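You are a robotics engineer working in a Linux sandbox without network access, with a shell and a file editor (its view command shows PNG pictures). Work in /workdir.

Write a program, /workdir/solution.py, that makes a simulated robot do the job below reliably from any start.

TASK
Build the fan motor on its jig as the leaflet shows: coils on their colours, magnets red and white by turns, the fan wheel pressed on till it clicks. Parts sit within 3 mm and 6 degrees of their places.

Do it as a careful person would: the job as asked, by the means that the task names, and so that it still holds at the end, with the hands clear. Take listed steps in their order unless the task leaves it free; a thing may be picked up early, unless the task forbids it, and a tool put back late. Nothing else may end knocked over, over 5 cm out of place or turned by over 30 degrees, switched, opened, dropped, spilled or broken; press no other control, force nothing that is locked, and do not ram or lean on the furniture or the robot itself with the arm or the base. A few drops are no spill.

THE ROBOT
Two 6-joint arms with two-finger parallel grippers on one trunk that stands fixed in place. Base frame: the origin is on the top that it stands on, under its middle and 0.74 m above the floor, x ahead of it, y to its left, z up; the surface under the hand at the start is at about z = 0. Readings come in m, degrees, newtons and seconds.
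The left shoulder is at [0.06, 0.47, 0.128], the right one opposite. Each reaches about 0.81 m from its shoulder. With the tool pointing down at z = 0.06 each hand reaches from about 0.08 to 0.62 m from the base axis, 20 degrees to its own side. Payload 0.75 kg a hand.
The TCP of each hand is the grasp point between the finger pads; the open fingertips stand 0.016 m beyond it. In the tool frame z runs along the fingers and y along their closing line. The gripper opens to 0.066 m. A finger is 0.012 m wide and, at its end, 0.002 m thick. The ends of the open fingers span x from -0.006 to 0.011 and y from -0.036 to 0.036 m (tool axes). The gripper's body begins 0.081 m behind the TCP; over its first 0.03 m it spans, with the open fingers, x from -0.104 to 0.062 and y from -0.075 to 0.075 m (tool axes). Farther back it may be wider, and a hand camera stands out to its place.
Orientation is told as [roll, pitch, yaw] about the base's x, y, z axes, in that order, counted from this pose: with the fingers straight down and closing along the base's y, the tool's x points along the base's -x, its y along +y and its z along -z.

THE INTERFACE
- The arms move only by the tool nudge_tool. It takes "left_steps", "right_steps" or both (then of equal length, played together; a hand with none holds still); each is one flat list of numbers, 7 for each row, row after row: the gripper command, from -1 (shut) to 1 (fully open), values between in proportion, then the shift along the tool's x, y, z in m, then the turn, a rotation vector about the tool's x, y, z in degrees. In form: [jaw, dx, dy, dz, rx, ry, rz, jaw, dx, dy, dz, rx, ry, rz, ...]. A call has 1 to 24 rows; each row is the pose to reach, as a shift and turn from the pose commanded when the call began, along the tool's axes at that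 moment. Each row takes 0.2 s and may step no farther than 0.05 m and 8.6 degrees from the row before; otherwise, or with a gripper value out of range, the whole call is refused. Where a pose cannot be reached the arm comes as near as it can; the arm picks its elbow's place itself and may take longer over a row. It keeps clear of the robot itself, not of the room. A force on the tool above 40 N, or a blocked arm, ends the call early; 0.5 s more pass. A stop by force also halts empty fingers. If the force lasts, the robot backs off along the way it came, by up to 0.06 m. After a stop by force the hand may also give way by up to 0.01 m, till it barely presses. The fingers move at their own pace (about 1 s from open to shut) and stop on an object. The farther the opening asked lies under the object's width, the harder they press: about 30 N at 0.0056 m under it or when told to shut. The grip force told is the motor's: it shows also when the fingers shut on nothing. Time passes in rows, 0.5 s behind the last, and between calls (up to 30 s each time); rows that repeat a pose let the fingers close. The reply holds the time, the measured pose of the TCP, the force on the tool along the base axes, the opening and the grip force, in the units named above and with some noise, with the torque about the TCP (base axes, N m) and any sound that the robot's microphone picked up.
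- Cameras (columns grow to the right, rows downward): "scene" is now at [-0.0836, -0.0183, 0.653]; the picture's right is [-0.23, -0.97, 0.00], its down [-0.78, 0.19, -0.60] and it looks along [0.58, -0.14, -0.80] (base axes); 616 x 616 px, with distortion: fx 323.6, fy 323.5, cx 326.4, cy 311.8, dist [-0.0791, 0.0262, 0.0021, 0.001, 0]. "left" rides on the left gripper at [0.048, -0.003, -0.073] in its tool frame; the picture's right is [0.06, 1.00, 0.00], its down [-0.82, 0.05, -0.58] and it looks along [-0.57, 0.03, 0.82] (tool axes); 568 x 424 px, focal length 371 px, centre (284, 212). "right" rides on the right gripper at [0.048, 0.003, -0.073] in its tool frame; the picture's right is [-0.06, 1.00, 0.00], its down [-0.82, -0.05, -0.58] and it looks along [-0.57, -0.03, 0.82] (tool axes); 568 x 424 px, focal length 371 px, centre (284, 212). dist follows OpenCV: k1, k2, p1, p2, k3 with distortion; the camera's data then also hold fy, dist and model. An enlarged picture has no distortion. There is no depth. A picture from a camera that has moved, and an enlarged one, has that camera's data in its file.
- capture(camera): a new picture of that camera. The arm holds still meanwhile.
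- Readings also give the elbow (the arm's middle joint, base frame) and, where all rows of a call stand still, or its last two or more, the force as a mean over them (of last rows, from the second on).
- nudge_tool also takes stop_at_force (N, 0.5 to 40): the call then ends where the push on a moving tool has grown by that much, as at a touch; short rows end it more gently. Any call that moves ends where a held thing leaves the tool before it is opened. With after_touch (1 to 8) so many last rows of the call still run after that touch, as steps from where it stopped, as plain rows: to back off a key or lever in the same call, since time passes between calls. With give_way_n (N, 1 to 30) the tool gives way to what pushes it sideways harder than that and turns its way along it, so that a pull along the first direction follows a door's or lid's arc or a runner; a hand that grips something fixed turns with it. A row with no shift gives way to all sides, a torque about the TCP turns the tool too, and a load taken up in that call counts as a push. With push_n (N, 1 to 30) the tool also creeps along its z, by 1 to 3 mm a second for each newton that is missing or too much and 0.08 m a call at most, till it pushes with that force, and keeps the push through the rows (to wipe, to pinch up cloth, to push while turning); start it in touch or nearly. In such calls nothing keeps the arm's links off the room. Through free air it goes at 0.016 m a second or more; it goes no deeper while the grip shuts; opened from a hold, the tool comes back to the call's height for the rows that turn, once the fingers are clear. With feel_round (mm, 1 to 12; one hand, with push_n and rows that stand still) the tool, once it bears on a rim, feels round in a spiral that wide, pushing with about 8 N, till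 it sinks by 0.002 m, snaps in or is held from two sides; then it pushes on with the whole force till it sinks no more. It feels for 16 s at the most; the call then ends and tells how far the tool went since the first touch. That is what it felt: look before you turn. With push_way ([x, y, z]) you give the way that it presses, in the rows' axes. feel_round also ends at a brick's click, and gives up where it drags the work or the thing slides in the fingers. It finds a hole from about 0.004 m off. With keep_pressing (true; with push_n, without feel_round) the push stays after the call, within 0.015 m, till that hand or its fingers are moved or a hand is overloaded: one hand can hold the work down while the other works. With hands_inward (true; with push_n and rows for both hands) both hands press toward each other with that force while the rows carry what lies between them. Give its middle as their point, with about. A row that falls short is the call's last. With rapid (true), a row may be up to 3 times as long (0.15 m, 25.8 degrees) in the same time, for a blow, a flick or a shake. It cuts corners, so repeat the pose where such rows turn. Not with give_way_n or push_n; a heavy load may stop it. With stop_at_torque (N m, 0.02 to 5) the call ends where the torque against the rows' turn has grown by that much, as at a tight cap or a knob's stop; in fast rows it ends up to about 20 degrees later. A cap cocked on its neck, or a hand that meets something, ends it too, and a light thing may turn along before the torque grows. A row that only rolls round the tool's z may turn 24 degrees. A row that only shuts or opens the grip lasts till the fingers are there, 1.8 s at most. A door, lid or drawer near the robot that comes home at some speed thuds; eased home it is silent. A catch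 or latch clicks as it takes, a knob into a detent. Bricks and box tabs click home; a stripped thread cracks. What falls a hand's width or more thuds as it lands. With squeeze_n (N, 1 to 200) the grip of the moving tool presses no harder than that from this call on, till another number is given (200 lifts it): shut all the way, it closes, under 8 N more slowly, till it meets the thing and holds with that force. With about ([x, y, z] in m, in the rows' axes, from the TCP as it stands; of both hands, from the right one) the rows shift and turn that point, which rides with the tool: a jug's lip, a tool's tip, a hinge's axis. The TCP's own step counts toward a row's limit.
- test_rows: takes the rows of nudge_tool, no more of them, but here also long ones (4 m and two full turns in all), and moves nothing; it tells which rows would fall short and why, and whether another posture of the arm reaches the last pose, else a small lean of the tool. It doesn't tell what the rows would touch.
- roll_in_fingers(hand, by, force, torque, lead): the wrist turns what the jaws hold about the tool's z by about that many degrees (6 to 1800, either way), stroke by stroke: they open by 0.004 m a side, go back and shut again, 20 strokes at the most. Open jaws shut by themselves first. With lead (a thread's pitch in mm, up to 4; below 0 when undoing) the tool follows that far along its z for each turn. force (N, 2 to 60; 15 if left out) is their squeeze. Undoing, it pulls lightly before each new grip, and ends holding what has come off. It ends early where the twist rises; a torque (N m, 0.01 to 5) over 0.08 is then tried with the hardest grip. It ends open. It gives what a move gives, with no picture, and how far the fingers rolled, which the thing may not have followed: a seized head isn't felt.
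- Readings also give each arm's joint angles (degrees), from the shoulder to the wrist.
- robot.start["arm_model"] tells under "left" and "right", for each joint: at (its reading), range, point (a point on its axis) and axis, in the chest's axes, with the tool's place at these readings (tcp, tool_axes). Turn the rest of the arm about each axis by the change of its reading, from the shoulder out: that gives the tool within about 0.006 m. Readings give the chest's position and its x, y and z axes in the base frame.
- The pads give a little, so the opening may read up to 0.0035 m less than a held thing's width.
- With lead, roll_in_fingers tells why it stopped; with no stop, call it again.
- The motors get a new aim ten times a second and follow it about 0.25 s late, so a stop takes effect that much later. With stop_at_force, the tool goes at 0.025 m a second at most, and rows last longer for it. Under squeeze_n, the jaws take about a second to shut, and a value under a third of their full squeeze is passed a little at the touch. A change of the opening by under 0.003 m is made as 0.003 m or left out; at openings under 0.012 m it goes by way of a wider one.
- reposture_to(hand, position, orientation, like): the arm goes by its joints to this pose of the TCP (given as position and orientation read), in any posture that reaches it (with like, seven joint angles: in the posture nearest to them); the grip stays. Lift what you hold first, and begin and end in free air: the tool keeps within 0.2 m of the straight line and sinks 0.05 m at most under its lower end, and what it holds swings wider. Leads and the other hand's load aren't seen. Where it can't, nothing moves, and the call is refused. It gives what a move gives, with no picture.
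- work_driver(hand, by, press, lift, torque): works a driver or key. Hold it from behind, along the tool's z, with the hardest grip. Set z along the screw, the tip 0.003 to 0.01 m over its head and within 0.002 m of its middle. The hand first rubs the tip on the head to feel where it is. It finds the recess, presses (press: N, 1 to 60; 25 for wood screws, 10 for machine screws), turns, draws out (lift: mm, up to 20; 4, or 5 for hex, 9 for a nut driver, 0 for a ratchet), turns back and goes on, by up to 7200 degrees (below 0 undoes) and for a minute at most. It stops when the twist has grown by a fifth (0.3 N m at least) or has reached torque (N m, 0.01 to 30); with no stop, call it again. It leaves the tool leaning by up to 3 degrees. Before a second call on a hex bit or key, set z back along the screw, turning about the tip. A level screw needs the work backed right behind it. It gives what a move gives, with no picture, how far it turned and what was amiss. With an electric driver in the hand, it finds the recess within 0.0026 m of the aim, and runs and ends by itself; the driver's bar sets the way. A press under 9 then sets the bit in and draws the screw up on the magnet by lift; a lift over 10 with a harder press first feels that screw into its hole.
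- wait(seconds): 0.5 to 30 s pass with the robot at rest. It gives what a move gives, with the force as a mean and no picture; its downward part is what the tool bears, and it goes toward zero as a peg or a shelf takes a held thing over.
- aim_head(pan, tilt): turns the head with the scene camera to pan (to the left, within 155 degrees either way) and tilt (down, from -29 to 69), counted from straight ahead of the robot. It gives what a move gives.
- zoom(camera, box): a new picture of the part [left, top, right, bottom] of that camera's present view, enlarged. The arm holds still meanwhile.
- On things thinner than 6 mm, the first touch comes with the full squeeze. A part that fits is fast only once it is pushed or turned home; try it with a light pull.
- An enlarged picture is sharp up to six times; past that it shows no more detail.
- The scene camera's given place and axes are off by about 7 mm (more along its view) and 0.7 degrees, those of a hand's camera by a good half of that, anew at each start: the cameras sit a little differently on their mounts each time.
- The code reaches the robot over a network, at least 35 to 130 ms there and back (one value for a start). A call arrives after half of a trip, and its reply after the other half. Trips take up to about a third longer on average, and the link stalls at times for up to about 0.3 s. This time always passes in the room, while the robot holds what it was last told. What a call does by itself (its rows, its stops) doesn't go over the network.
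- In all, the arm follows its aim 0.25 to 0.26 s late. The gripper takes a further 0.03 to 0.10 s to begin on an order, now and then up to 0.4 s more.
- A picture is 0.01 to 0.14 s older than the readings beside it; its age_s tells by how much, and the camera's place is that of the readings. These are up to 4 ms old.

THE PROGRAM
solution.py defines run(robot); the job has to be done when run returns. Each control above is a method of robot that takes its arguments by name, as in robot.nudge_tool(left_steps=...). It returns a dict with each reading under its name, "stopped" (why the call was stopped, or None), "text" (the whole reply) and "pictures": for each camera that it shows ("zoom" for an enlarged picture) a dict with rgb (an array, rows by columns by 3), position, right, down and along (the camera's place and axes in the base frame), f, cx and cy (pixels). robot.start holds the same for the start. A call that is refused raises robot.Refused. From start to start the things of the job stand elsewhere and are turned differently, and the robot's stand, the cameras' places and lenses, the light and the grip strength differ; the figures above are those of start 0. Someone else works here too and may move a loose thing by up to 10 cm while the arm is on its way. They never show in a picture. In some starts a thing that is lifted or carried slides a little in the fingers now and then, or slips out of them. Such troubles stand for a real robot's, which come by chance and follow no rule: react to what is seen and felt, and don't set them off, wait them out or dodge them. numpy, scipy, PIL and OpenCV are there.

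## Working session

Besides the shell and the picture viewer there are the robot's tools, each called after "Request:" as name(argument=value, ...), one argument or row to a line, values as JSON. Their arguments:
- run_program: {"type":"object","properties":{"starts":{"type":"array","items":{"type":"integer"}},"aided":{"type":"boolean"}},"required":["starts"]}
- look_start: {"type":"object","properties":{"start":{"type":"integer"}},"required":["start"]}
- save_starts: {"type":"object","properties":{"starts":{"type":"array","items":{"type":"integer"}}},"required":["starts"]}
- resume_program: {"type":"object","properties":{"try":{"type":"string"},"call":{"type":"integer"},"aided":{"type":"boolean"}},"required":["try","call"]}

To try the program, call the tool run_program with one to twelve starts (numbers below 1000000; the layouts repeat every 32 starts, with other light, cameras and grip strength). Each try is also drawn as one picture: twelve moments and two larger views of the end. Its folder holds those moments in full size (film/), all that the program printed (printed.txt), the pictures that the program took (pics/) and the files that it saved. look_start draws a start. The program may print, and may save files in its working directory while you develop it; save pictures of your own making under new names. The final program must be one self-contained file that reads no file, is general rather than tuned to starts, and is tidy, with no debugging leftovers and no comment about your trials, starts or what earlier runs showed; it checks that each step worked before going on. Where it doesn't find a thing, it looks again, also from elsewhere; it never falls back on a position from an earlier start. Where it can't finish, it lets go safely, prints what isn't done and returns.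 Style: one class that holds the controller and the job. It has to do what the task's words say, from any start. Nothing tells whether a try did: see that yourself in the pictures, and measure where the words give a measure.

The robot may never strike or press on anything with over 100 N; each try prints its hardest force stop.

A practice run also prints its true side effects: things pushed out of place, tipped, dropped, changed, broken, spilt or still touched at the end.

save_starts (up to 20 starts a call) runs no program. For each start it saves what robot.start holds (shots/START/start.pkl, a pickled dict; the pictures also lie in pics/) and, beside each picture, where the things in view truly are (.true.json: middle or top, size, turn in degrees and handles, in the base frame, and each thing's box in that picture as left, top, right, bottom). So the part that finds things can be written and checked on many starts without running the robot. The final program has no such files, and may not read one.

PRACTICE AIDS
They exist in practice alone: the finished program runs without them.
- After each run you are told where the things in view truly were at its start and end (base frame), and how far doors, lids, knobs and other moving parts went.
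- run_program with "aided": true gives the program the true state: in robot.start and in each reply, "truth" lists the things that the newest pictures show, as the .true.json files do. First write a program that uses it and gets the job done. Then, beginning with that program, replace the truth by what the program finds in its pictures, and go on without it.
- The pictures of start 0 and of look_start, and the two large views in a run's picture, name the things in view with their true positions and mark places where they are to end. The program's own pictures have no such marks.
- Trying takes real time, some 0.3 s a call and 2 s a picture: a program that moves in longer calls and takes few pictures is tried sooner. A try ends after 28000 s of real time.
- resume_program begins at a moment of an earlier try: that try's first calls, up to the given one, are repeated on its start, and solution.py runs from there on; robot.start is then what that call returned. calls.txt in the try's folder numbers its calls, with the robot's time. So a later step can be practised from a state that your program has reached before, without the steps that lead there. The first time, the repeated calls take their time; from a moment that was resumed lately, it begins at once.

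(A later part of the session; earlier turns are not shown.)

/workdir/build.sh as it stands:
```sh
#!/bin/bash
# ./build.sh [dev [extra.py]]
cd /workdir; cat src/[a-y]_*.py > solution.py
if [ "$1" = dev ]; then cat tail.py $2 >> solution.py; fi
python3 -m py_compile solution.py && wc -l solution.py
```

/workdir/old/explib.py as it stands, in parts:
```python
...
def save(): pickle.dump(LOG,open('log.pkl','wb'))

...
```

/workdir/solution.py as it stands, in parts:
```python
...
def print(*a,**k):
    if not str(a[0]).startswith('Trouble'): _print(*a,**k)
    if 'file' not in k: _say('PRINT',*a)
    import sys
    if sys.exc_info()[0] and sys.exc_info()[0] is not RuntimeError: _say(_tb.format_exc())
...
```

```bash
cd /workdir && ./build.sh && grep -nE "truth|pickle|open\(|_say|DROP|TODO|debug|start [0-9]|run 0" solution.py; grep -c "^class " solution.py; grep -n "print(" solution.py; grep -nE "#" solution.py | grep -v -- "-----" | cut -c1-150; cp solution.py old/solution_clean_039.py
```

```text
1568 solution.py
1
947:        print(f"The {arm.side} camera does not find its fingers; its given place is used.")
1550:                print(f"Trouble: {trouble}.")
1563:                print(f"Trouble: {trouble}.")
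1564:        print(f"Not done: {', '.join(self.undone())}." if self.undone() else "The fan motor is built.")
128:TIP = np.array([0.0042, 0.0, 0.016])      # between the fingertips, in the tool frame
129:SAG = np.array([0, -1.5, -2.7, -2.0, -2.0, 0])      # degrees of command per unit of load()
130:FRICTION = np.array([0.27, 0.72, 0.45, 0.05, 0.05, 0.25])       # degrees of command that it takes up
132:COMPLIANCE = np.array([0.5, 0.153, 0.275, 0.2, 0.2, 0])     # degrees for each N m
133:PICK_ROOM, RELEASE_ROOM = 0.012, 0.005      # by how much the fingers stand wider than the part
134:PRESS_FORCES = (6, 12, 18, 24, 30, 35, 64)      # newtons; the robot's force stop ends the last at about 42
135:# An arm's calibration: joint offsets, flex of two joints, base shift, tool shift and turn.
206:# How the colour changes on crossing an edge inward; "any" takes every change.
212:# An edge point: its place, its tangent, the way inward, its cue, its weight, and the least and
213:# the greatest cosine between the ways outward and to the camera at which it shows.
216:FAINT = 2.0     # an edge of this many grey levels a pixel counts half
217:SIZE_DOUBT = 0.00015    # how far an outline may seem to lie from where it is
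575:    if colour == "white":   # its face is in shade now
634:TIPPED_UP = pose(0.007 * UP, rot_y(65))     # from here a part that lay drops onto its end
636:# The leaflet's steps: the part, what it goes on, its seat there, how deep it slides in, and
637:# how high above the seat it may come to a stop without having met the rim.
646:# Where a part is tried, one after the other, as long as it meets the rim of its place: how far
647:# aside, and at what angle from the way to the shoulder. A sinking hand tends to drift outward.
654:# Cuts through a finger, in the tool frame: z, least and greatest x, inner and outer face.
660:# The robot's own parts, as upright cylinders: x, y, radius, top.
711:        self.loose = []     # the parts that are neither in a hand nor in their seats
712:        self.built = []     # the jig, and the parts that were seen in their seats
714:        self.mirages = []   # parts that were seen from afar but are not there
715:        self.fallen = False     # whether a part may have fallen on its side
717:        self.overview = None    # the head's whole view, as it is aimed now
982:        if found.score < 0.75 and any(thing is other for other in self.built):  # the calibration may be wrong
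1034:        if model.small:     # it lies in front of the fingers
1398:            arm.bias = bias     # what was learnt while touching the rim is wrong
1437:        except RuntimeError:    # the robot's own force stop has ended the push
1491:        if large:   # it will hide its seat, so the calibration that a look there gives is kept
```

Request:
run_program(
  starts=[22,23,24,25,26,27,28,29,30,31],
)

```text
start 22: the program ran to its end; ended at 635 s after 623 calls; force stops 0; side effects: none; picture: runs/039_start22/film.png
truly, at the start (base frame, m): stator board middle [0.183, 0.106, 0.017], turned -127.0 degrees; red coil middle [0.154, 0.251, 0.008], turned -43.0 degrees; yellow coil middle [0.256, 0.259, 0.008], turned -102.0 degrees; blue coil middle [0.308, 0.136, 0.008], turned 102.0 degrees; red coil middle [0.277, 0.313, 0.008], turned 1.0 degrees; yellow coil middle [0.395, 0.192, 0.008], turned -13.0 degrees; blue coil middle [0.053, 0.236, 0.008], turned -86.0 degrees; red coil middle [0.244, 0.376, 0.008], turned 98.0 degrees; yellow coil middle [0.142, 0.359, 0.008], turned 134.0 degrees; blue coil middle [0.323, 0.359, 0.008], turned -117.0 degrees; double row bearing middle [0.495, 0.405, 0.006], turned 139.0 degrees; rotor disc middle [0.46, -0.366, 0.014], turned -135.0 degrees; red magnet middle [0.181, -0.159, 0.007], turned -30.0 degrees; white magnet middle [0.118, -0.322, 0.007], turned -119.0 degrees; red magnet middle [0.24, -0.165, 0.007], turned -49.0 degrees; white magnet middle [0.201, -0.236, 0.007], turned 128.0 degrees
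truly, at the end (base frame, m): stator board middle [0.341, 0.0, 0.029], turned -90.0 degrees; red coil middle [0.36, -0.033, 0.025], turned -73.0 degrees; yellow coil middle [0.312, -0.025, 0.025], turned -123.0 degrees; blue coil middle [0.334, -0.038, 0.025], turned 131.0 degrees; red coil middle [0.36, 0.033, 0.025], turned 29.0 degrees; yellow coil middle [0.377, -0.013, 0.025], turned -62.0 degrees; blue coil middle [0.312, 0.024, 0.025], turned -116.0 degrees; red coil middle [0.303, 0.0, 0.025], turned 58.0 degrees; yellow coil middle [0.335, 0.037, 0.025], turned -167.0 degrees; blue coil middle [0.377, 0.013, 0.025], turned -147.0 degrees; double row bearing middle [0.341, 0.0, 0.041], turned 118.0 degrees; rotor disc middle [0.341, 0.001, 0.048], turned -90.0 degrees; red magnet middle [0.309, 0.02, 0.045], turned -39.0 degrees; white magnet middle [0.308, -0.019, 0.045], turned 140.0 degrees; red magnet middle [0.341, -0.038, 0.045], turned -58.0 degrees; fan wheel middle [0.341, 0.001, 0.065], turned -10.0 degrees
The fan motor is built.

start 23: the program ran to its end; ended at 790 s after 686 calls; force stops 0; side effects: none; picture: runs/039_start23/film.png
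truly, at the start (base frame, m): stator board middle [0.153, -0.139, 0.017], turned -102.0 degrees; red coil middle [0.213, 0.12, 0.008], turned -102.0 degrees; yellow coil middle [0.192, 0.159, 0.008], turned -82.0 degrees; blue coil middle [0.262, 0.109, 0.008], turned 59.0 degrees; red coil middle [0.339, 0.164, 0.008], turned -101.0 degrees; yellow coil middle [0.34, 0.272, 0.008], turned -146.0 degrees; blue coil middle [0.076, 0.185, 0.008], turned 49.0 degrees; red coil middle [0.408, 0.269, 0.008], turned 175.0 degrees; yellow coil middle [0.143, 0.361, 0.008], turned -101.0 degrees; blue coil middle [0.353, 0.329, 0.008], turned -77.0 degrees; double row bearing middle [0.497, 0.219, 0.006], turned 158.0 degrees; rotor disc middle [0.175, -0.305, 0.014], turned -102.0 degrees; red magnet middle [0.173, -0.403, 0.007], turned -60.0 degrees; white magnet middle [0.197, -0.538, 0.007], turned 73.0 degrees; red magnet middle [0.288, -0.374, 0.007], turned 100.0 degrees; white magnet middle [0.318, -0.42, 0.007], turned 39.0 degrees
truly, at the end (base frame, m): stator board middle [0.34, -0.1, 0.029], turned -90.0 degrees; red coil middle [0.302, -0.099, 0.025], turned -111.0 degrees; yellow coil middle [0.311, -0.124, 0.025], turned -71.0 degrees; blue coil middle [0.333, -0.137, 0.025], turned -19.0 degrees; red coil middle [0.359, -0.133, 0.025], turned 27.0 degrees; yellow coil middle [0.376, -0.113, 0.025], turned -26.0 degrees; blue coil middle [0.376, -0.087, 0.025], turned 82.0 degrees; red coil middle [0.359, -0.067, 0.025], turned 157.0 degrees; yellow coil middle [0.333, -0.062, 0.025], turned 129.0 degrees; blue coil middle [0.311, -0.075, 0.025], turned -159.0 degrees; double row bearing middle [0.34, -0.1, 0.041], turned 123.0 degrees; rotor disc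 middle [0.339, -0.1, 0.048], turned -90.0 degrees; white magnet middle [0.339, -0.062, 0.045], turned 110.0 degrees; red magnet middle [0.306, -0.082, 0.045], turned -106.0 degrees; white magnet middle [0.306, -0.119, 0.045], turned -87.0 degrees; fan wheel middle [0.339, -0.1, 0.065], turned -90.0 degrees
Trouble: the stator board is not where it was seen.
The fan motor is built.

start 24: the program ran to its end; ended at 662 s after 662 calls; force stops 0; side effects: none; picture: runs/039_start24/film.png
truly, at the start (base frame, m): stator board middle [0.179, 0.126, 0.017], turned -169.0 degrees; red coil middle [0.301, 0.179, 0.008], turned 179.0 degrees; yellow coil middle [0.386, 0.109, 0.008], turned 152.0 degrees; blue coil middle [0.251, 0.242, 0.008], turned 129.0 degrees; red coil middle [0.282, 0.295, 0.008], turned -106.0 degrees; yellow coil middle [0.344, 0.32, 0.008], turned -57.0 degrees; blue coil middle [0.084, 0.335, 0.008], turned 92.0 degrees; red coil middle [0.323, 0.425, 0.008], turned -47.0 degrees; yellow coil middle [0.183, 0.357, 0.008], turned 101.0 degrees; blue coil middle [0.185, 0.262, 0.008], turned -75.0 degrees; double row bearing middle [0.358, 0.153, 0.006], turned 107.0 degrees; rotor disc middle [0.169, -0.172, 0.014], turned -31.0 degrees; red magnet middle [0.057, -0.2, 0.007], turned -31.0 degrees; white magnet middle [0.028, -0.34, 0.007], turned 75.0 degrees; red magnet middle [0.176, -0.31, 0.007], turned -110.0 degrees; white magnet middle [0.263, -0.324, 0.007], turned 129.0 degrees
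truly, at the end (base frame, m): stator board middle [0.29, -0.05, 0.029], turned -90.0 degrees; red coil middle [0.308, -0.017, 0.025], turned -141.0 degrees; yellow coil middle [0.26, -0.074, 0.025], turned 142.0 degrees; blue coil middle [0.326, -0.037, 0.025], turned 119.0 degrees; red coil middle [0.309, -0.083, 0.025], turned -159.0 degrees; yellow coil middle [0.326, -0.063, 0.025], turned -117.0 degrees; blue coil middle [0.261, -0.026, 0.025], turned -168.0 degrees; red coil middle [0.252, -0.05, 0.025], turned -105.0 degrees; yellow coil middle [0.283, -0.013, 0.025], turned 132.0 degrees; blue coil middle [0.283, -0.088, 0.025], turned -45.0 degrees; double row bearing middle [0.29, -0.05, 0.041], turned 86.0 degrees; rotor disc middle [0.29, -0.05, 0.048], turned -30.0 degrees; red magnet middle [0.257, -0.031, 0.045], turned -72.0 degrees; white magnet middle [0.289, -0.012, 0.045], turned 139.0 degrees; red magnet middle [0.289, -0.087, 0.045], turned -103.0 degrees; white magnet middle [0.257, -0.069, 0.045], turned -20.0 degrees
Trouble: the white magnet is not where it was seen.
The fan motor is built.

start 25: the program ran to its end; ended at 710 s after 668 calls; force stops 0; side effects: none; picture: runs/039_start25/film.png
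truly, at the start (base frame, m): stator board middle [0.141, 0.075, 0.017], turned -110.0 degrees; red coil middle [0.116, 0.197, 0.008], turned -38.0 degrees; yellow coil middle [0.323, 0.31, 0.008], turned -106.0 degrees; blue coil middle [0.3, 0.214, 0.008], turned 42.0 degrees; red coil middle [0.381, 0.283, 0.008], turned -92.0 degrees; yellow coil middle [0.485, 0.395, 0.008], turned 94.0 degrees; blue coil middle [0.246, 0.223, 0.008], turned -78.0 degrees; red coil middle [0.338, 0.374, 0.008], turned -30.0 degrees; yellow coil middle [0.229, 0.289, 0.008], turned 5.0 degrees; blue coil middle [0.278, 0.405, 0.008], turned -72.0 degrees; double row bearing middle [0.053, 0.217, 0.006], turned -71.0 degrees; rotor disc middle [0.082, -0.252, 0.014], turned 155.0 degrees; red magnet middle [0.182, -0.261, 0.007], turned 38.0 degrees; white magnet middle [0.325, -0.461, 0.007], turned -144.0 degrees; red magnet middle [0.306, -0.348, 0.007], turned -148.0 degrees; white magnet middle [0.212, -0.338, 0.007], turned 26.0 degrees
truly, at the end (base frame, m): stator board middle [0.34, 0.0, 0.029], turned -90.0 degrees; yellow coil middle [0.311, -0.024, 0.025], turned -159.0 degrees; red coil middle [0.302, 0.0, 0.025], turned -133.0 degrees; blue coil middle [0.311, 0.025, 0.025], turned -172.0 degrees; rotor disc middle [0.34, 0.0, 0.048], turned 150.0 degrees; white magnet middle [0.306, -0.019, 0.045], turned -96.0 degrees; red magnet middle [0.307, 0.019, 0.045], turned 99.0 degrees; fan wheel middle [0.34, 0.0, 0.065], turned -11.0 degrees; parts bin middle [0.695, -0.53, 0.035], turned -91.0 degrees; parts bin middle [0.695, 0.53, 0.035], turned -91.0 degrees
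Trouble: the yellow coil is not where it was seen.
The fan motor is built.

start 26: the program ran to its end; ended at 677 s after 680 calls; force stops 0; side effects: none; picture: runs/039_start26/film.png
truly, at the start (base frame, m): stator board middle [0.217, 0.117, 0.017], turned 93.0 degrees; red coil middle [0.317, 0.163, 0.008], turned -79.0 degrees; yellow coil middle [0.395, 0.141, 0.008], turned 57.0 degrees; blue coil middle [0.249, 0.253, 0.008], turned -130.0 degrees; red coil middle [0.208, 0.335, 0.008], turned -56.0 degrees; yellow coil middle [0.428, 0.312, 0.008], turned 142.0 degrees; blue coil middle [0.161, 0.305, 0.008], turned -19.0 degrees; red coil middle [0.319, 0.318, 0.008], turned -2.0 degrees; yellow coil middle [0.305, 0.473, 0.008], turned 125.0 degrees; blue coil middle [0.286, 0.418, 0.008], turned -112.0 degrees; double row bearing middle [0.138, -0.01, 0.006], turned 85.0 degrees; rotor disc middle [0.062, -0.162, 0.014], turned -134.0 degrees; red magnet middle [0.095, -0.34, 0.007], turned 36.0 degrees; white magnet middle [0.247, -0.504, 0.007], turned 80.0 degrees; red magnet middle [0.222, -0.345, 0.007], turned -42.0 degrees; white magnet middle [0.391, -0.522, 0.007], turned 81.0 degrees
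truly, at the end (base frame, m): stator board middle [0.29, -0.05, 0.029], turned -90.0 degrees; red coil middle [0.253, -0.051, 0.025], turned -101.0 degrees; yellow coil middle [0.262, -0.075, 0.025], turned 37.0 degrees; blue coil middle [0.283, -0.088, 0.025], turned -107.0 degrees; red coil middle [0.309, -0.018, 0.025], turned -25.0 degrees; yellow coil middle [0.326, -0.063, 0.025], turned 83.0 degrees; blue coil middle [0.261, -0.026, 0.025], turned -79.0 degrees; yellow coil middle [0.284, -0.013, 0.025], turned 114.0 degrees; blue coil middle [0.326, -0.037, 0.025], turned -163.0 degrees; rotor disc middle [0.291, -0.05, 0.048], turned -150.0 degrees; red magnet middle [0.259, -0.031, 0.045], turned -8.0 degrees; white magnet middle [0.259, -0.069, 0.045], turned -144.0 degrees; red magnet middle [0.324, -0.031, 0.045], turned -124.0 degrees; fan wheel middle [0.291, -0.05, 0.065], turned 70.0 degrees; parts bin middle [0.645, 0.48, 0.035], turned -91.0 degrees; parts bin middle [0.645, -0.58, 0.035], turned -91.0 degrees
The fan motor is built.

start 27: the program ran to its end; ended at 772 s after 722 calls; force stops 0; side effects: none; picture: runs/039_start27/film.png
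truly, at the start (base frame, m): stator board middle [0.145, -0.047, 0.017], turned 3.0 degrees; red coil middle [0.115, 0.203, 0.008], turned 161.0 degrees; yellow coil middle [0.146, 0.091, 0.008], turned 148.0 degrees; blue coil middle [0.28, 0.162, 0.008], turned -60.0 degrees; red coil middle [0.231, 0.221, 0.008], turned -172.0 degrees; yellow coil middle [0.377, 0.223, 0.008], turned -65.0 degrees; blue coil middle [0.066, 0.138, 0.008], turned -87.0 degrees; red coil middle [0.236, 0.384, 0.008], turned 176.0 degrees; yellow coil middle [0.106, 0.251, 0.008], turned 145.0 degrees; blue coil middle [0.177, 0.277, 0.008], turned -26.0 degrees; double row bearing middle [0.205, 0.092, 0.006], turned -160.0 degrees; rotor disc middle [0.121, -0.283, 0.014], turned -7.0 degrees; red magnet middle [0.182, -0.415, 0.007], turned 101.0 degrees; white magnet middle [0.274, -0.453, 0.007], turned 27.0 degrees; red magnet middle [0.358, -0.322, 0.007], turned -98.0 degrees; white magnet middle [0.32, -0.544, 0.007], turned 114.0 degrees
truly, at the end (base frame, m): stator board middle [0.29, -0.1, 0.029], turned -90.0 degrees; red coil middle [0.309, -0.133, 0.025], turned 149.0 degrees; yellow coil middle [0.261, -0.125, 0.025], turned 178.0 degrees; blue coil middle [0.261, -0.076, 0.025], turned -140.0 degrees; red coil middle [0.252, -0.1, 0.025], turned 173.0 degrees; yellow coil middle [0.326, -0.114, 0.025], turned -115.0 degrees; blue coil middle [0.284, -0.138, 0.025], turned 171.0 degrees; red coil middle [0.309, -0.068, 0.025], turned -155.0 degrees; yellow coil middle [0.283, -0.063, 0.025], turned -146.0 degrees; blue coil middle [0.326, -0.088, 0.025], turned -25.0 degrees; rotor disc middle [0.291, -0.1, 0.048], turned -30.0 degrees; red magnet middle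 [0.291, -0.138, 0.045], turned 141.0 degrees; white magnet middle [0.291, -0.062, 0.045], turned 79.0 degrees; white magnet middle [0.258, -0.12, 0.045], turned -175.0 degrees; red magnet middle [0.258, -0.082, 0.045], turned 179.0 degrees; fan wheel middle [0.291, -0.1, 0.065], turned -50.0 degrees
Trouble: the red coil is not where it was seen.
The fan motor is built.

start 28: the program ran to its end; ended at 670 s after 641 calls; force stops 0; side effects: none; picture: runs/039_start28/film.png
truly, at the start (base frame, m): stator board middle [0.177, -0.044, 0.017], turned 70.0 degrees; red coil middle [0.229, 0.114, 0.008], turned -75.0 degrees; yellow coil middle [0.146, 0.149, 0.008], turned 78.0 degrees; blue coil middle [0.419, 0.136, 0.008], turned -134.0 degrees; red coil middle [0.248, 0.257, 0.008], turned -67.0 degrees; yellow coil middle [0.293, 0.224, 0.008], turned -87.0 degrees; blue coil middle [0.09, 0.226, 0.008], turned -6.0 degrees; red coil middle [0.408, 0.304, 0.008], turned -137.0 degrees; yellow coil middle [0.322, 0.324, 0.008], turned -136.0 degrees; blue coil middle [0.296, 0.276, 0.008], turned -34.0 degrees; double row bearing middle [0.342, 0.106, 0.006], turned -79.0 degrees; rotor disc middle [0.216, -0.217, 0.014], turned -7.0 degrees; red magnet middle [0.194, -0.323, 0.007], turned -8.0 degrees; white magnet middle [0.068, -0.33, 0.007], turned 130.0 degrees; red magnet middle [0.301, -0.264, 0.007], turned -87.0 degrees; white magnet middle [0.376, -0.365, 0.007], turned -168.0 degrees
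truly, at the end (base frame, m): stator board middle [0.34, -0.099, 0.029], turned -90.0 degrees; red coil middle [0.302, -0.099, 0.025], turned -74.0 degrees; yellow coil middle [0.311, -0.123, 0.025], turned 120.0 degrees; blue coil middle [0.333, -0.136, 0.025], turned -134.0 degrees; red coil middle [0.359, -0.132, 0.025], turned 83.0 degrees; yellow coil middle [0.376, -0.112, 0.025], turned 54.0 degrees; blue coil middle [0.376, -0.086, 0.025], turned 13.0 degrees; red coil middle [0.359, -0.066, 0.025], turned -147.0 degrees; yellow coil middle [0.333, -0.061, 0.025], turned -119.0 degrees; blue coil middle [0.311, -0.075, 0.025], turned -116.0 degrees; double row bearing middle [0.34, -0.099, 0.041], turned -88.0 degrees; rotor disc middle [0.34, -0.099, 0.048], turned -29.0 degrees; red magnet middle [0.307, -0.08, 0.045], turned 3.0 degrees; white magnet middle [0.339, -0.061, 0.045], turned -119.0 degrees; red magnet middle [0.34, -0.137, 0.045], turned 161.0 degrees; white magnet middle [0.307, -0.119, 0.045], turned -117.0 degrees
The fan motor is built.

start 29: the program ran to its end; ended at 750 s after 687 calls; force stops 0; side effects: none; picture: runs/039_start29/film.png
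truly, at the start (base frame, m): stator board middle [0.293, 0.049, 0.017], turned -84.0 degrees; red coil middle [0.192, 0.038, 0.008], turned 17.0 degrees; yellow coil middle [0.252, 0.14, 0.008], turned -177.0 degrees; blue coil middle [0.385, 0.069, 0.008], turned 97.0 degrees; red coil middle [0.338, 0.266, 0.008], turned 176.0 degrees; yellow coil middle [0.327, 0.216, 0.008], turned 56.0 degrees; blue coil middle [0.317, 0.164, 0.008], turned -102.0 degrees; red coil middle [0.418, 0.278, 0.008], turned -62.0 degrees; yellow coil middle [0.373, 0.361, 0.008], turned -73.0 degrees; blue coil middle [0.191, 0.3, 0.008], turned -69.0 degrees; double row bearing middle [0.146, -0.008, 0.006], turned -132.0 degrees; rotor disc middle [0.202, -0.172, 0.014], turned 138.0 degrees; red magnet middle [0.198, -0.345, 0.007], turned -50.0 degrees; white magnet middle [0.268, -0.471, 0.007], turned 133.0 degrees; red magnet middle [0.325, -0.429, 0.007], turned -147.0 degrees; white magnet middle [0.327, -0.614, 0.007], turned 81.0 degrees
truly, at the end (base frame, m): stator board middle [0.34, -0.099, 0.029], turned -90.0 degrees; red coil middle [0.302, -0.099, 0.025], turned 5.0 degrees; yellow coil middle [0.311, -0.124, 0.025], turned -177.0 degrees; blue coil middle [0.334, -0.136, 0.025], turned 27.0 degrees; yellow coil middle [0.376, -0.112, 0.025], turned -174.0 degrees; blue coil middle [0.376, -0.086, 0.025], turned -120.0 degrees; red coil middle [0.359, -0.066, 0.025], turned -52.0 degrees; yellow coil middle [0.333, -0.061, 0.025], turned -89.0 degrees; blue coil middle [0.311, -0.075, 0.025], turned -140.0 degrees; rotor disc middle [0.34, -0.099, 0.048], turned 149.0 degrees; red magnet middle [0.339, -0.138, 0.045], turned -43.0 degrees; white magnet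 middle [0.341, -0.062, 0.045], turned 179.0 degrees; red magnet middle [0.308, -0.08, 0.045], turned -90.0 degrees; white magnet middle [0.307, -0.118, 0.045], turned 157.0 degrees; red magnet middle [0.374, -0.081, 0.045], turned -66.0 degrees; white magnet middle [0.373, -0.119, 0.045], turned 168.0 degrees
Trouble: the blue coil is not where it was seen.
The fan motor is built.

start 30: the program ran to its end; ended at 652 s after 617 calls; force stops 0; side effects: none; picture: runs/039_start30/film.png
truly, at the start (base frame, m): stator board middle [0.51, 0.242, 0.017], turned 177.0 degrees; red coil middle [0.079, 0.179, 0.008], turned -61.0 degrees; yellow coil middle [0.184, 0.183, 0.008], turned -94.0 degrees; blue coil middle [0.389, 0.216, 0.008], turned 35.0 degrees; red coil middle [0.122, 0.31, 0.008], turned 113.0 degrees; yellow coil middle [0.302, 0.183, 0.008], turned -53.0 degrees; blue coil middle [0.272, 0.242, 0.008], turned 33.0 degrees; red coil middle [0.218, 0.242, 0.008], turned 62.0 degrees; yellow coil middle [-0.007, 0.315, 0.008], turned 101.0 degrees; blue coil middle [0.24, 0.328, 0.008], turned 168.0 degrees; double row bearing middle [0.356, 0.433, 0.006], turned -29.0 degrees; rotor disc middle [0.145, -0.081, 0.014], turned -51.0 degrees; red magnet middle [0.14, -0.302, 0.007], turned -98.0 degrees; white magnet middle [0.072, -0.341, 0.007], turned -158.0 degrees; red magnet middle [0.28, -0.322, 0.007], turned 159.0 degrees; white magnet middle [0.286, -0.385, 0.007], turned -145.0 degrees
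truly, at the end (base frame, m): stator board middle [0.291, -0.05, 0.029], turned -90.0 degrees; red coil middle [0.31, -0.083, 0.025], turned -72.0 degrees; yellow coil middle [0.326, -0.063, 0.025], turned -124.0 degrees; blue coil middle [0.284, -0.088, 0.025], turned 44.0 degrees; red coil middle [0.309, -0.017, 0.025], turned 172.0 degrees; yellow coil middle [0.262, -0.075, 0.025], turned -73.0 degrees; blue coil middle [0.262, -0.026, 0.025], turned -37.0 degrees; red coil middle [0.253, -0.05, 0.025], turned 41.0 degrees; yellow coil middle [0.284, -0.012, 0.025], turned -158.0 degrees; blue coil middle [0.327, -0.037, 0.025], turned 149.0 degrees; double row bearing middle [0.291, -0.05, 0.041], turned -95.0 degrees; rotor disc middle [0.291, -0.05, 0.048], turned -90.0 degrees; red magnet middle [0.259, -0.031, 0.045], turned -172.0 degrees; white magnet middle [0.291, -0.012, 0.045], turned -93.0 degrees; red magnet middle [0.292, -0.087, 0.045], turned 13.0 degrees; white magnet middle [0.259, -0.068, 0.045], turned 10.0 degrees
The fan motor is built.

start 31: the program ran to its end; ended at 699 s after 656 calls; force stops 0; side effects: none; picture: runs/039_start31/film.png
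truly, at the start (base frame, m): stator board middle [0.305, 0.05, 0.017], turned -95.0 degrees; red coil middle [0.107, 0.019, 0.008], turned 133.0 degrees; yellow coil middle [0.202, 0.111, 0.008], turned -69.0 degrees; blue coil middle [0.394, 0.203, 0.008], turned 91.0 degrees; red coil middle [0.24, 0.204, 0.008], turned 25.0 degrees; yellow coil middle [0.363, 0.299, 0.008], turned 136.0 degrees; blue coil middle [0.258, 0.154, 0.008], turned -85.0 degrees; red coil middle [0.42, 0.34, 0.008], turned 21.0 degrees; yellow coil middle [0.354, 0.357, 0.008], turned -161.0 degrees; blue coil middle [0.348, 0.23, 0.008], turned -68.0 degrees; double row bearing middle [0.159, 0.206, 0.006], turned 3.0 degrees; rotor disc middle [0.191, -0.138, 0.014], turned 26.0 degrees; red magnet middle [0.014, -0.276, 0.007], turned 56.0 degrees; white magnet middle [0.216, -0.363, 0.007], turned -134.0 degrees; red magnet middle [0.224, -0.291, 0.007], turned -61.0 degrees; white magnet middle [0.263, -0.522, 0.007], turned -24.0 degrees
truly, at the end (base frame, m): stator board middle [0.34, -0.1, 0.029], turned -90.0 degrees; red coil middle [0.302, -0.1, 0.025], turned 152.0 degrees; yellow coil middle [0.311, -0.125, 0.025], turned -37.0 degrees; blue coil middle [0.376, -0.087, 0.025], turned 72.0 degrees; red coil middle [0.359, -0.133, 0.025], turned -156.0 degrees; yellow coil middle [0.332, -0.063, 0.025], turned 116.0 degrees; blue coil middle [0.333, -0.137, 0.025], turned -170.0 degrees; red coil middle [0.359, -0.067, 0.025], turned -14.0 degrees; yellow coil middle [0.375, -0.114, 0.025], turned -31.0 degrees; blue coil middle [0.31, -0.076, 0.025], turned -149.0 degrees; double row bearing middle [0.34, -0.1, 0.041], turned 40.0 degrees; rotor disc middle [0.34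, -0.1, 0.048], turned 30.0 degrees; red magnet middle [0.307, -0.081, 0.045], turned 6.0 degrees; white magnet middle [0.307, -0.119, 0.045], turned -104.0 degrees; white magnet middle [0.34, -0.061, 0.045], turned 37.0 degrees; red magnet middle [0.372, -0.081, 0.045], turned 20.0 degrees
Trouble: the bearing is not where it was seen.
The fan motor is built.
```

```bash
cd /workdir; cmp solution.py old/solution_clean_039.py && echo same; wc -l solution.py; grep -nE "truth|open\(|imwrite|pickle|debug|DEBUG" solution.py | head; ls runs | tail -12; ls runs/039_start24 runs/039_start24/film
```

```text
same
1568 solution.py
038_start243
038_start264
039_start22
039_start23
039_start24
039_start25
039_start26
039_start27
039_start28
039_start29
039_start30
039_start31
runs/039_start24:
calls.txt
film
film.png
pics
printed.txt
solution.py

runs/039_start24/film:
00_0s.png
01_34s.png
02_59s.png
03_95s.png
04_120s.png
05_171s.png
06_213s.png
07_294s.png
08_365s.png
09_502s.png
10_569s.png
11_662s.png
```

View /workdir/runs/039_start24/film.png

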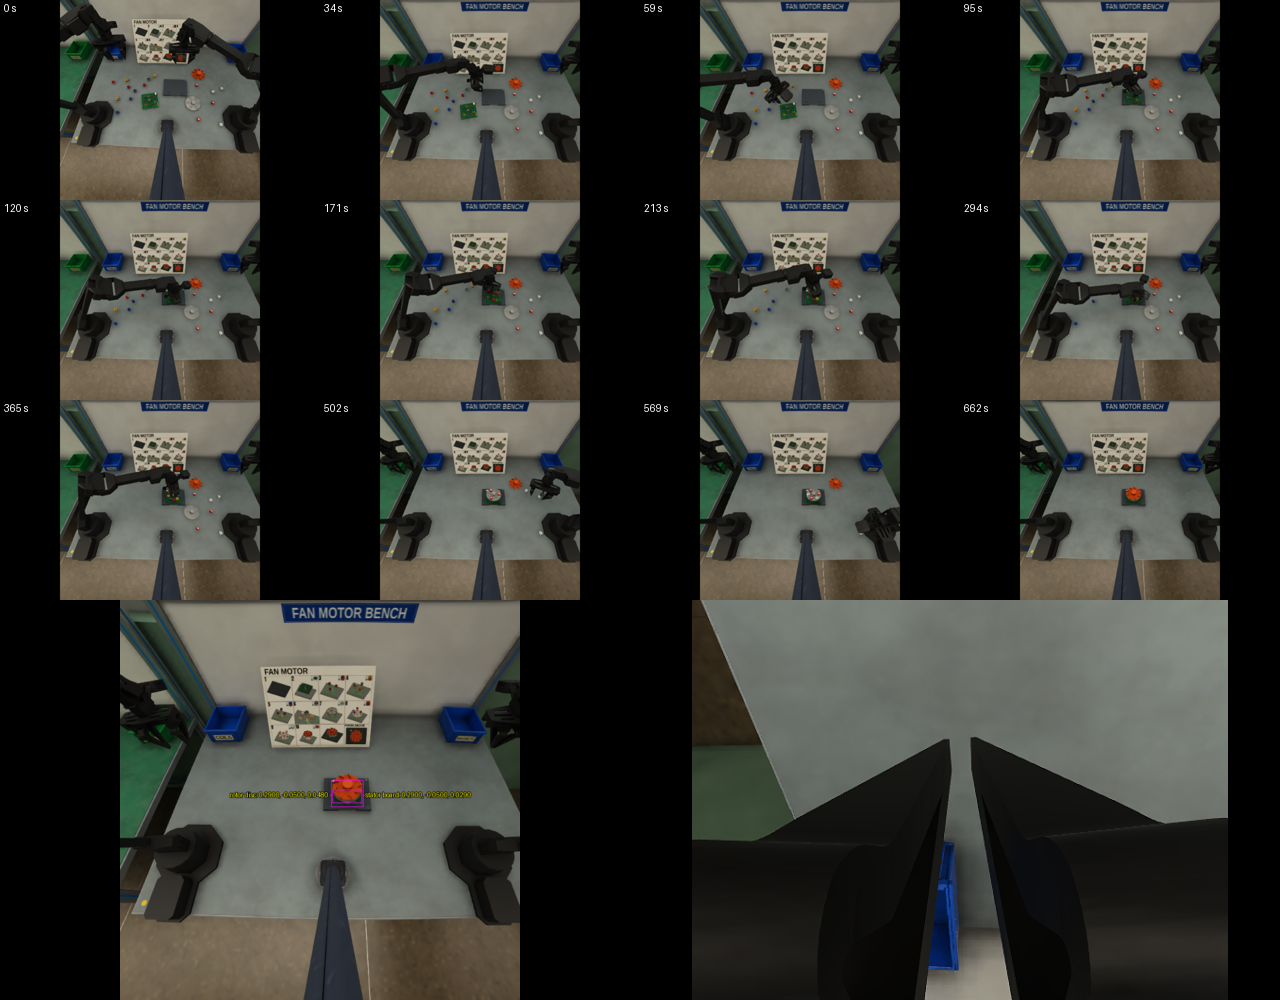

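```bash
cd /workdir; for s in 22 23 24 25 26 27 28 29 30 31; do echo "== $s"; tail -n 14 runs/039_start$s/printed.txt; ls runs/039_start$s/pics | grep png | tail -n 4 | tr '\n' ' '; echo; grep -ci click runs/039_start$s/calls.txt; tail -n 6 runs/039_start$s/calls.txt | cut -c1-200; done
```

```text
== 22
The fan motor is built.
643_right.png 644_zoom.png 654_right.png 657_right.png 
0
618 630.1 s nudge_tool
619 630.9 s nudge_tool
620 631.6 s nudge_tool
621 632.6 s nudge_tool
622 633.4 s reposture_to
623 635.4 s reposture_to
== 23
Trouble: the stator board is not where it was seen.
The fan motor is built.
706_right.png 707_zoom.png 715_right.png 718_right.png 
0
681 784.0 s nudge_tool
682 784.8 s nudge_tool
683 785.6 s nudge_tool
684 786.9 s nudge_tool
685 787.8 s reposture_to
686 789.7 s reposture_to
== 24
Trouble: the white magnet is not where it was seen.
The fan motor is built.
685_right.png 686_zoom.png 694_right.png 697_right.png 
0
657 656.2 s nudge_tool
658 657.0 s nudge_tool
659 657.7 s nudge_tool
660 658.7 s nudge_tool
661 659.6 s reposture_to
662 661.5 s reposture_to
== 25
Trouble: the yellow coil is not where it was seen.
The fan motor is built.
686_right.png 687_zoom.png 696_right.png 702_left.png 
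0
663 704.3 s nudge_tool
664 705.1 s nudge_tool
665 705.8 s nudge_tool
666 707.0 s nudge_tool
667 707.9 s reposture_to
668 709.8 s reposture_to
== 26
The fan motor is built.
700_right.png 701_zoom.png 712_right.png 715_right.png 
0
675 671.9 s nudge_tool
676 672.7 s nudge_tool
677 673.5 s nudge_tool
678 674.4 s nudge_tool
679 675.3 s reposture_to
680 677.3 s reposture_to
== 27
Trouble: the red coil is not where it was seen.
The fan motor is built.
746_right.png 747_zoom.png 755_right.png 758_right.png 
0
717 766.6 s nudge_tool
718 767.4 s nudge_tool
719 768.3 s nudge_tool
720 769.4 s nudge_tool
721 770.3 s reposture_to
722 772.2 s reposture_to
== 28
The fan motor is built.
664_right.png 665_zoom.png 672_right.png 675_right.png 
0
636 665.1 s nudge_tool
637 665.9 s nudge_tool
638 666.6 s nudge_tool
639 667.8 s nudge_tool
640 668.7 s reposture_to
641 670.4 s reposture_to
== 29
Trouble: the blue coil is not where it was seen.
The fan motor is built.
712_right.png 713_zoom.png 722_right.png 725_right.png 
0
682 744.9 s nudge_tool
683 745.7 s nudge_tool
684 746.5 s nudge_tool
685 747.5 s nudge_tool
686 748.4 s reposture_to
687 750.3 s reposture_to
== 30
The fan motor is built.
638_right.png 639_zoom.png 648_right.png 651_right.png 
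0
612 646.9 s nudge_tool
613 647.9 s nudge_tool
614 648.7 s nudge_tool
615 649.6 s nudge_tool
616 650.5 s reposture_to
617 652.5 s reposture_to
== 31
Trouble: the bearing is not where it was seen.
The fan motor is built.
680_right.png 681_zoom.png 691_right.png 694_right.png 
0
651 693.4 s nudge_tool
652 694.2 s nudge_tool
653 695.0 s nudge_tool
654 696.0 s nudge_tool
655 696.9 s reposture_to
656 698.8 s reposture_to
```

```bash
cd /workdir; grep -n -iE "click" solution.py; sed -n '/def run/,$p' solution.py | tail -n 90
```

```text
716:        self.clicked = False
732:        self.clicked |= bool(re.search("heard:.*(snap|click)", reply.get("text", "")))
1420:        """Presses straight down on the fan wheel's middle with shut fingers, ever harder, till it clicks."""
1433:                if not self.clicked:
1439:        if not self.clicked:
1440:            raise RuntimeError(f"the {wheel.kind} has not clicked")
1501:        self.clicked = False
1533:            ["fan wheel pressed home"] if left or not self.clicked else [])
1546:                elif not self.clicked:
def run(robot):
    FanMotorBuilder(robot).build()
```

```bash
cd /workdir; sed -n 1415,1568p solution.py; python3 - <<'E'
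from PIL import Image, ImageDraw
import glob,os
S=[22,23,24,25,26,27,28,29,30,31]
W,H=380,284
m=Image.new('RGB',(W*5,H*2+ 2*380),'black')
for i,s in enumerate(S):
    p=sorted(glob.glob(f'runs/039_start{s}/pics/*.png'))[-1]
    im=Image.open(p).convert('RGB').resize((W,H))
    ImageDraw.Draw(im).text((4,4),f'{s} {os.path.basename(p)}',fill='yellow')
    m.paste(im,((i%5)*W,(i//5)*H))
    p=sorted(glob.glob(f'runs/039_start{s}/film/*.png'))[-1]
    im=Image.open(p).convert('RGB').resize((380,380))
    ImageDraw.Draw(im).text((4,4),f'{s} end',fill='yellow')
    m.paste(im,((i%5)*W,2*H+(i//5)*380))
m.save('/workdir/end_montage_039.png')
E
```

```text
            disc.T = turned
            self.release(arm, disc.model)
            self.locate_on_jig(arm, self.look(arm), disc)

    def press_home(self):
        """Presses straight down on the fan wheel's middle with shut fingers, ever harder, till it clicks."""
        wheel = self.in_build("fan wheel")
        plan = self.feasible(self.plan(wheel, wheel.T), wheel)
        arm = plan.arm
        self.study(arm, wheel, plan.pick, plan.lean)
        touch = touch_pose(apply(wheel.T, wheel.model.height * UP), plan.pick, plan.lean)
        self.move(arm, shifted(touch, 0.02 * UP))
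        self.open_to(arm, 0)
        self.settle(arm, shifted(touch, 0.003 * UP), 0.001, 0.0015)
        self.lower(arm, touch, -0.002)
        q, start = arm.q, inverse(arm.side, arm.command)
        try:
            for force in PRESS_FORCES:
                if not self.clicked:
                    self.send(arm, [forward(arm.side, start + give(arm.side, q, -force * UP))] * 3)
            self.send(arm, [forward(arm.side, start)])
            self.move(arm, shifted(touch, 0.02 * UP))
        except RuntimeError:    # the robot's own force stop has ended the push
            self.draw_back(arm)
        if not self.clicked:
            raise RuntimeError(f"the {wheel.kind} has not clicked")

    # ------------------------------------------------------------ the job

    def steps_left(self):
        return [step for step in STEPS if all(thing.step is not step for thing in self.built)]

    def in_build(self, kind):
        return next(thing for thing in self.built if thing.kind == kind)

    def study(self, arm, thing, heading, lean):
        """Looks at the top of the build with the empty hand, which calibrates the arm there."""
        for back in (0.04, 0.08):
            view = self.look_at(arm, apply(thing.T, thing.model.height * UP), heading, lean, back)
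            if self.locate_on_jig(arm, view, thing):
                return
        raise RuntimeError(f"the {thing.kind} is not to be seen in its place")

    def choose(self, step):
        """The plan for a step; a part that no single grip suits is first set down elsewhere."""
        goal = self.in_build(step.base).T @ step.seat
        if all(part.kind != step.kind for part in self.loose):
            self.comb(step.kind)
        parts = [part for part in self.loose if part.kind == step.kind]
        if not parts:
            raise RuntimeError(f"no {step.kind} is to be seen")
        parts = list(filter(astray, parts))[:1] or parts
        if parts[0].model.lying:
            self.stand_up(parts[0])
        plan = min((self.plan(part, goal, step.depth) for part in parts), key=lambda plan: plan.cost)
        if plan.cost > 12:
            part = plan.part if plan.cost < np.inf else parts[0]
            stop = self.stopover(part, goal, step.depth)
            first = self.plan(part, stop.T) if stop.cost < plan.cost - 5 else NS(cost=np.inf)
            if first.cost < np.inf:
                first = self.reach_for(first, stop.T)
                self.pick(first)
                self.set_down(first.arm, upright(*stop.T[:2, 3], 0, yaw_of(part.T) + first.place - first.pick))
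                plan = self.plan(part, goal, step.depth)
        return self.feasible(plan, parts[0])

    def do_step(self, step):
        base, large = self.in_build(step.base), not MODELS[step.kind].small
        layer = [thing for thing in self.built if thing.model.small and thing.step.base == step.base]
        if large and layer:
            for part in self.loose:
                if part.kind == step.kind and apart(part.T, base.T) < part.model.radius + 0.05:
                    self.clear_away(part)
            self.inspect(layer)
        plan = self.reach_for(self.choose(step), base.T @ step.seat, step.depth)
        arm = plan.arm
        if large:   # it will hide its seat, so the calibration that a look there gives is kept
            self.study(arm, base, plan.place, plan.lean)
            if base.kind == "rotor disc":
                self.turn_true(arm, base, plan.place, plan.lean)
            calibration = arm.calibration
            self.approach(plan)
            self.pick(plan)
            arm.calibration = calibration
        else:
            self.pick(plan)
        self.clicked = False
        self.put(plan, step)
        if self.confirm(arm, self.look(arm), [plan.part]):
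            raise RuntimeError(f"the {step.kind} is not seen in its seat")

    def free_hands(self):
        """After trouble: lifts the hands clear and sets down what they hold."""
        for arm in self.arms:
            arm.bias = np.zeros(6)
            if self.lost_hold(arm):
                self.give_up_hold(arm)
            if not arm.held and arm.opening == 0:
                self.open_to(arm, arm.gap + RELEASE_ROOM)
            if not arm.parked:
                self.draw_back(arm)
            if arm.held:
                self.put_aside(arm)

    def take_stock(self):
        """Finds out where everything is."""
        for part in list(filter(astray, self.loose)):
            self.hunt(part)
        self.survey()
        if not self.built:
            raise RuntimeError("the jig is not to be seen")
        for arm in self.arms:
            if not arm.calibrated:
                self.calibrate(arm)

    def undone(self):
        left = Counter(f"{step.kind} on the {step.base}" for step in self.steps_left())
        return [f"{count} x {what}" for what, count in left.items()] + (
            ["fan wheel pressed home"] if left or not self.clicked else [])

    def build(self):
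        """Works through the leaflet; after any trouble it takes stock anew and goes on from there."""
        in_a_row, in_all = 0, 0
        while self.undone() and in_a_row < 6 and in_all < 25:
            try:
                if in_a_row:
                    self.free_hands()
                if in_a_row or not self.built:
                    self.take_stock()
                if self.steps_left():
                    self.do_step(self.steps_left()[0])
                elif not self.clicked:
                    self.press_home()
                in_a_row = 0
            except Exception as trouble:
                print(f"Trouble: {trouble}.")
                in_a_row, in_all = in_a_row + 1, in_all + 1
        self.finish()

    def finish(self):
        """Lets go, takes the hands away and tells how it stands."""
        for _ in range(3):
            try:
                self.free_hands()
                for arm in self.arms:
                    self.park(arm)
                break
            except Exception as trouble:
                print(f"Trouble: {trouble}.")
        print(f"Not done: {', '.join(self.undone())}." if self.undone() else "The fan motor is built.")


def run(robot):
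    FanMotorBuilder(robot).build()
```

View /workdir/end_montage_039.png

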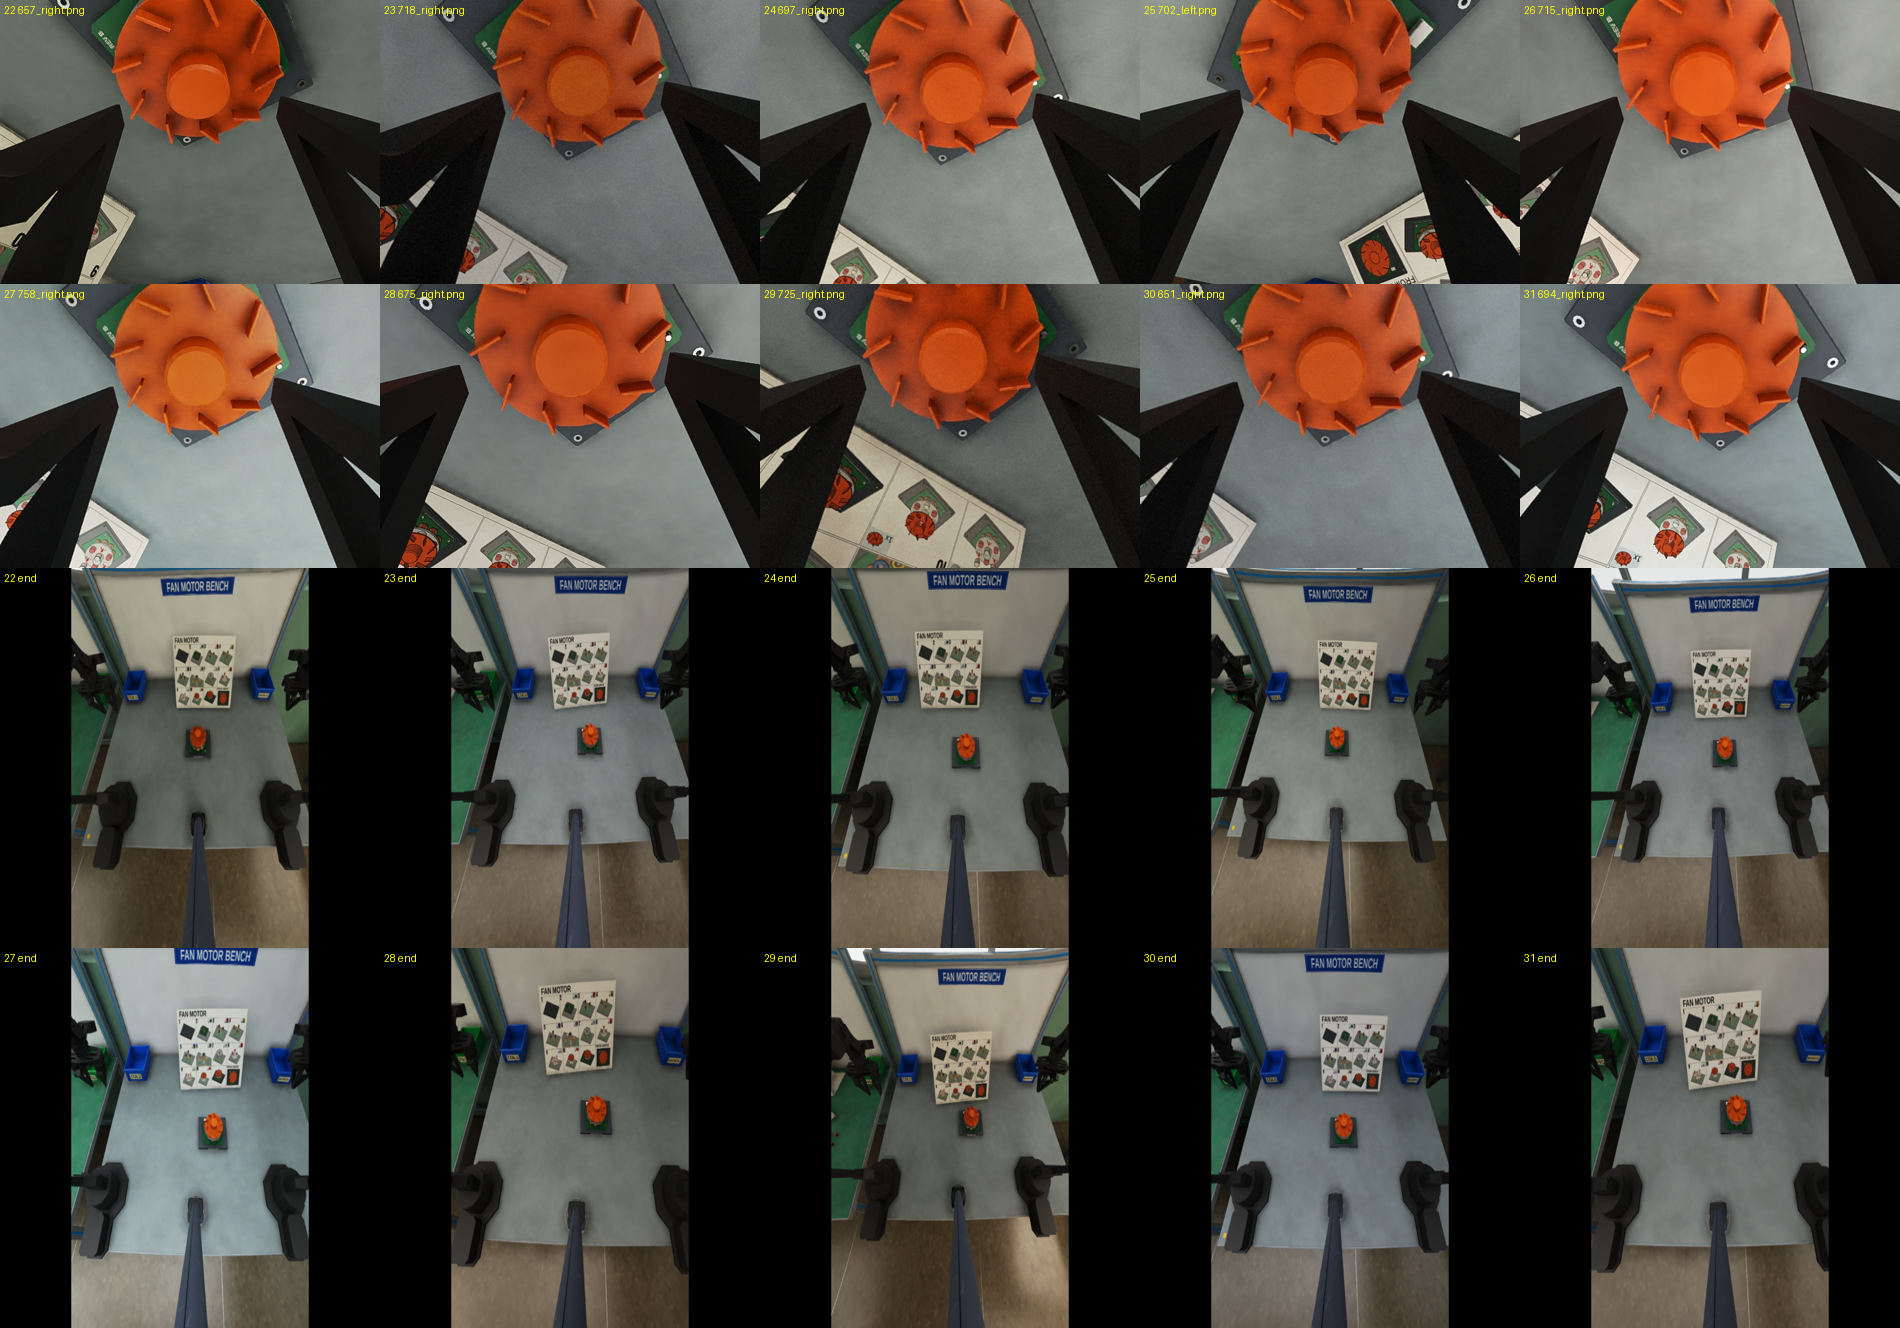

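```bash
cd /workdir; python3 - <<'E'
from PIL import Image
import glob
f=sorted(glob.glob('runs/039_start29/film/*.png'))
ims=[Image.open(p).convert('RGB') for p in (f[1],f[-1])]
print(f[1],f[-1],ims[0].size)
w,h=ims[0].size
m=Image.new('RGB',(2*w,h))
for i,im in enumerate(ims): m.paste(im,(i*w,0))
m.save('check29.png')
E
for s in 22 23 24 25 26 27 28 29 30 31; do cmp solution.py runs/039_start$s/solution.py && echo -n "$s same; "; done
```

```text
runs/039_start29/film/01_35s.png runs/039_start29/film/11_750s.png (640, 400)
22 same; 23 same; 24 same; 25 same; 26 same; 27 same; 28 same; 29 same; 30 same; 31 same; 
```

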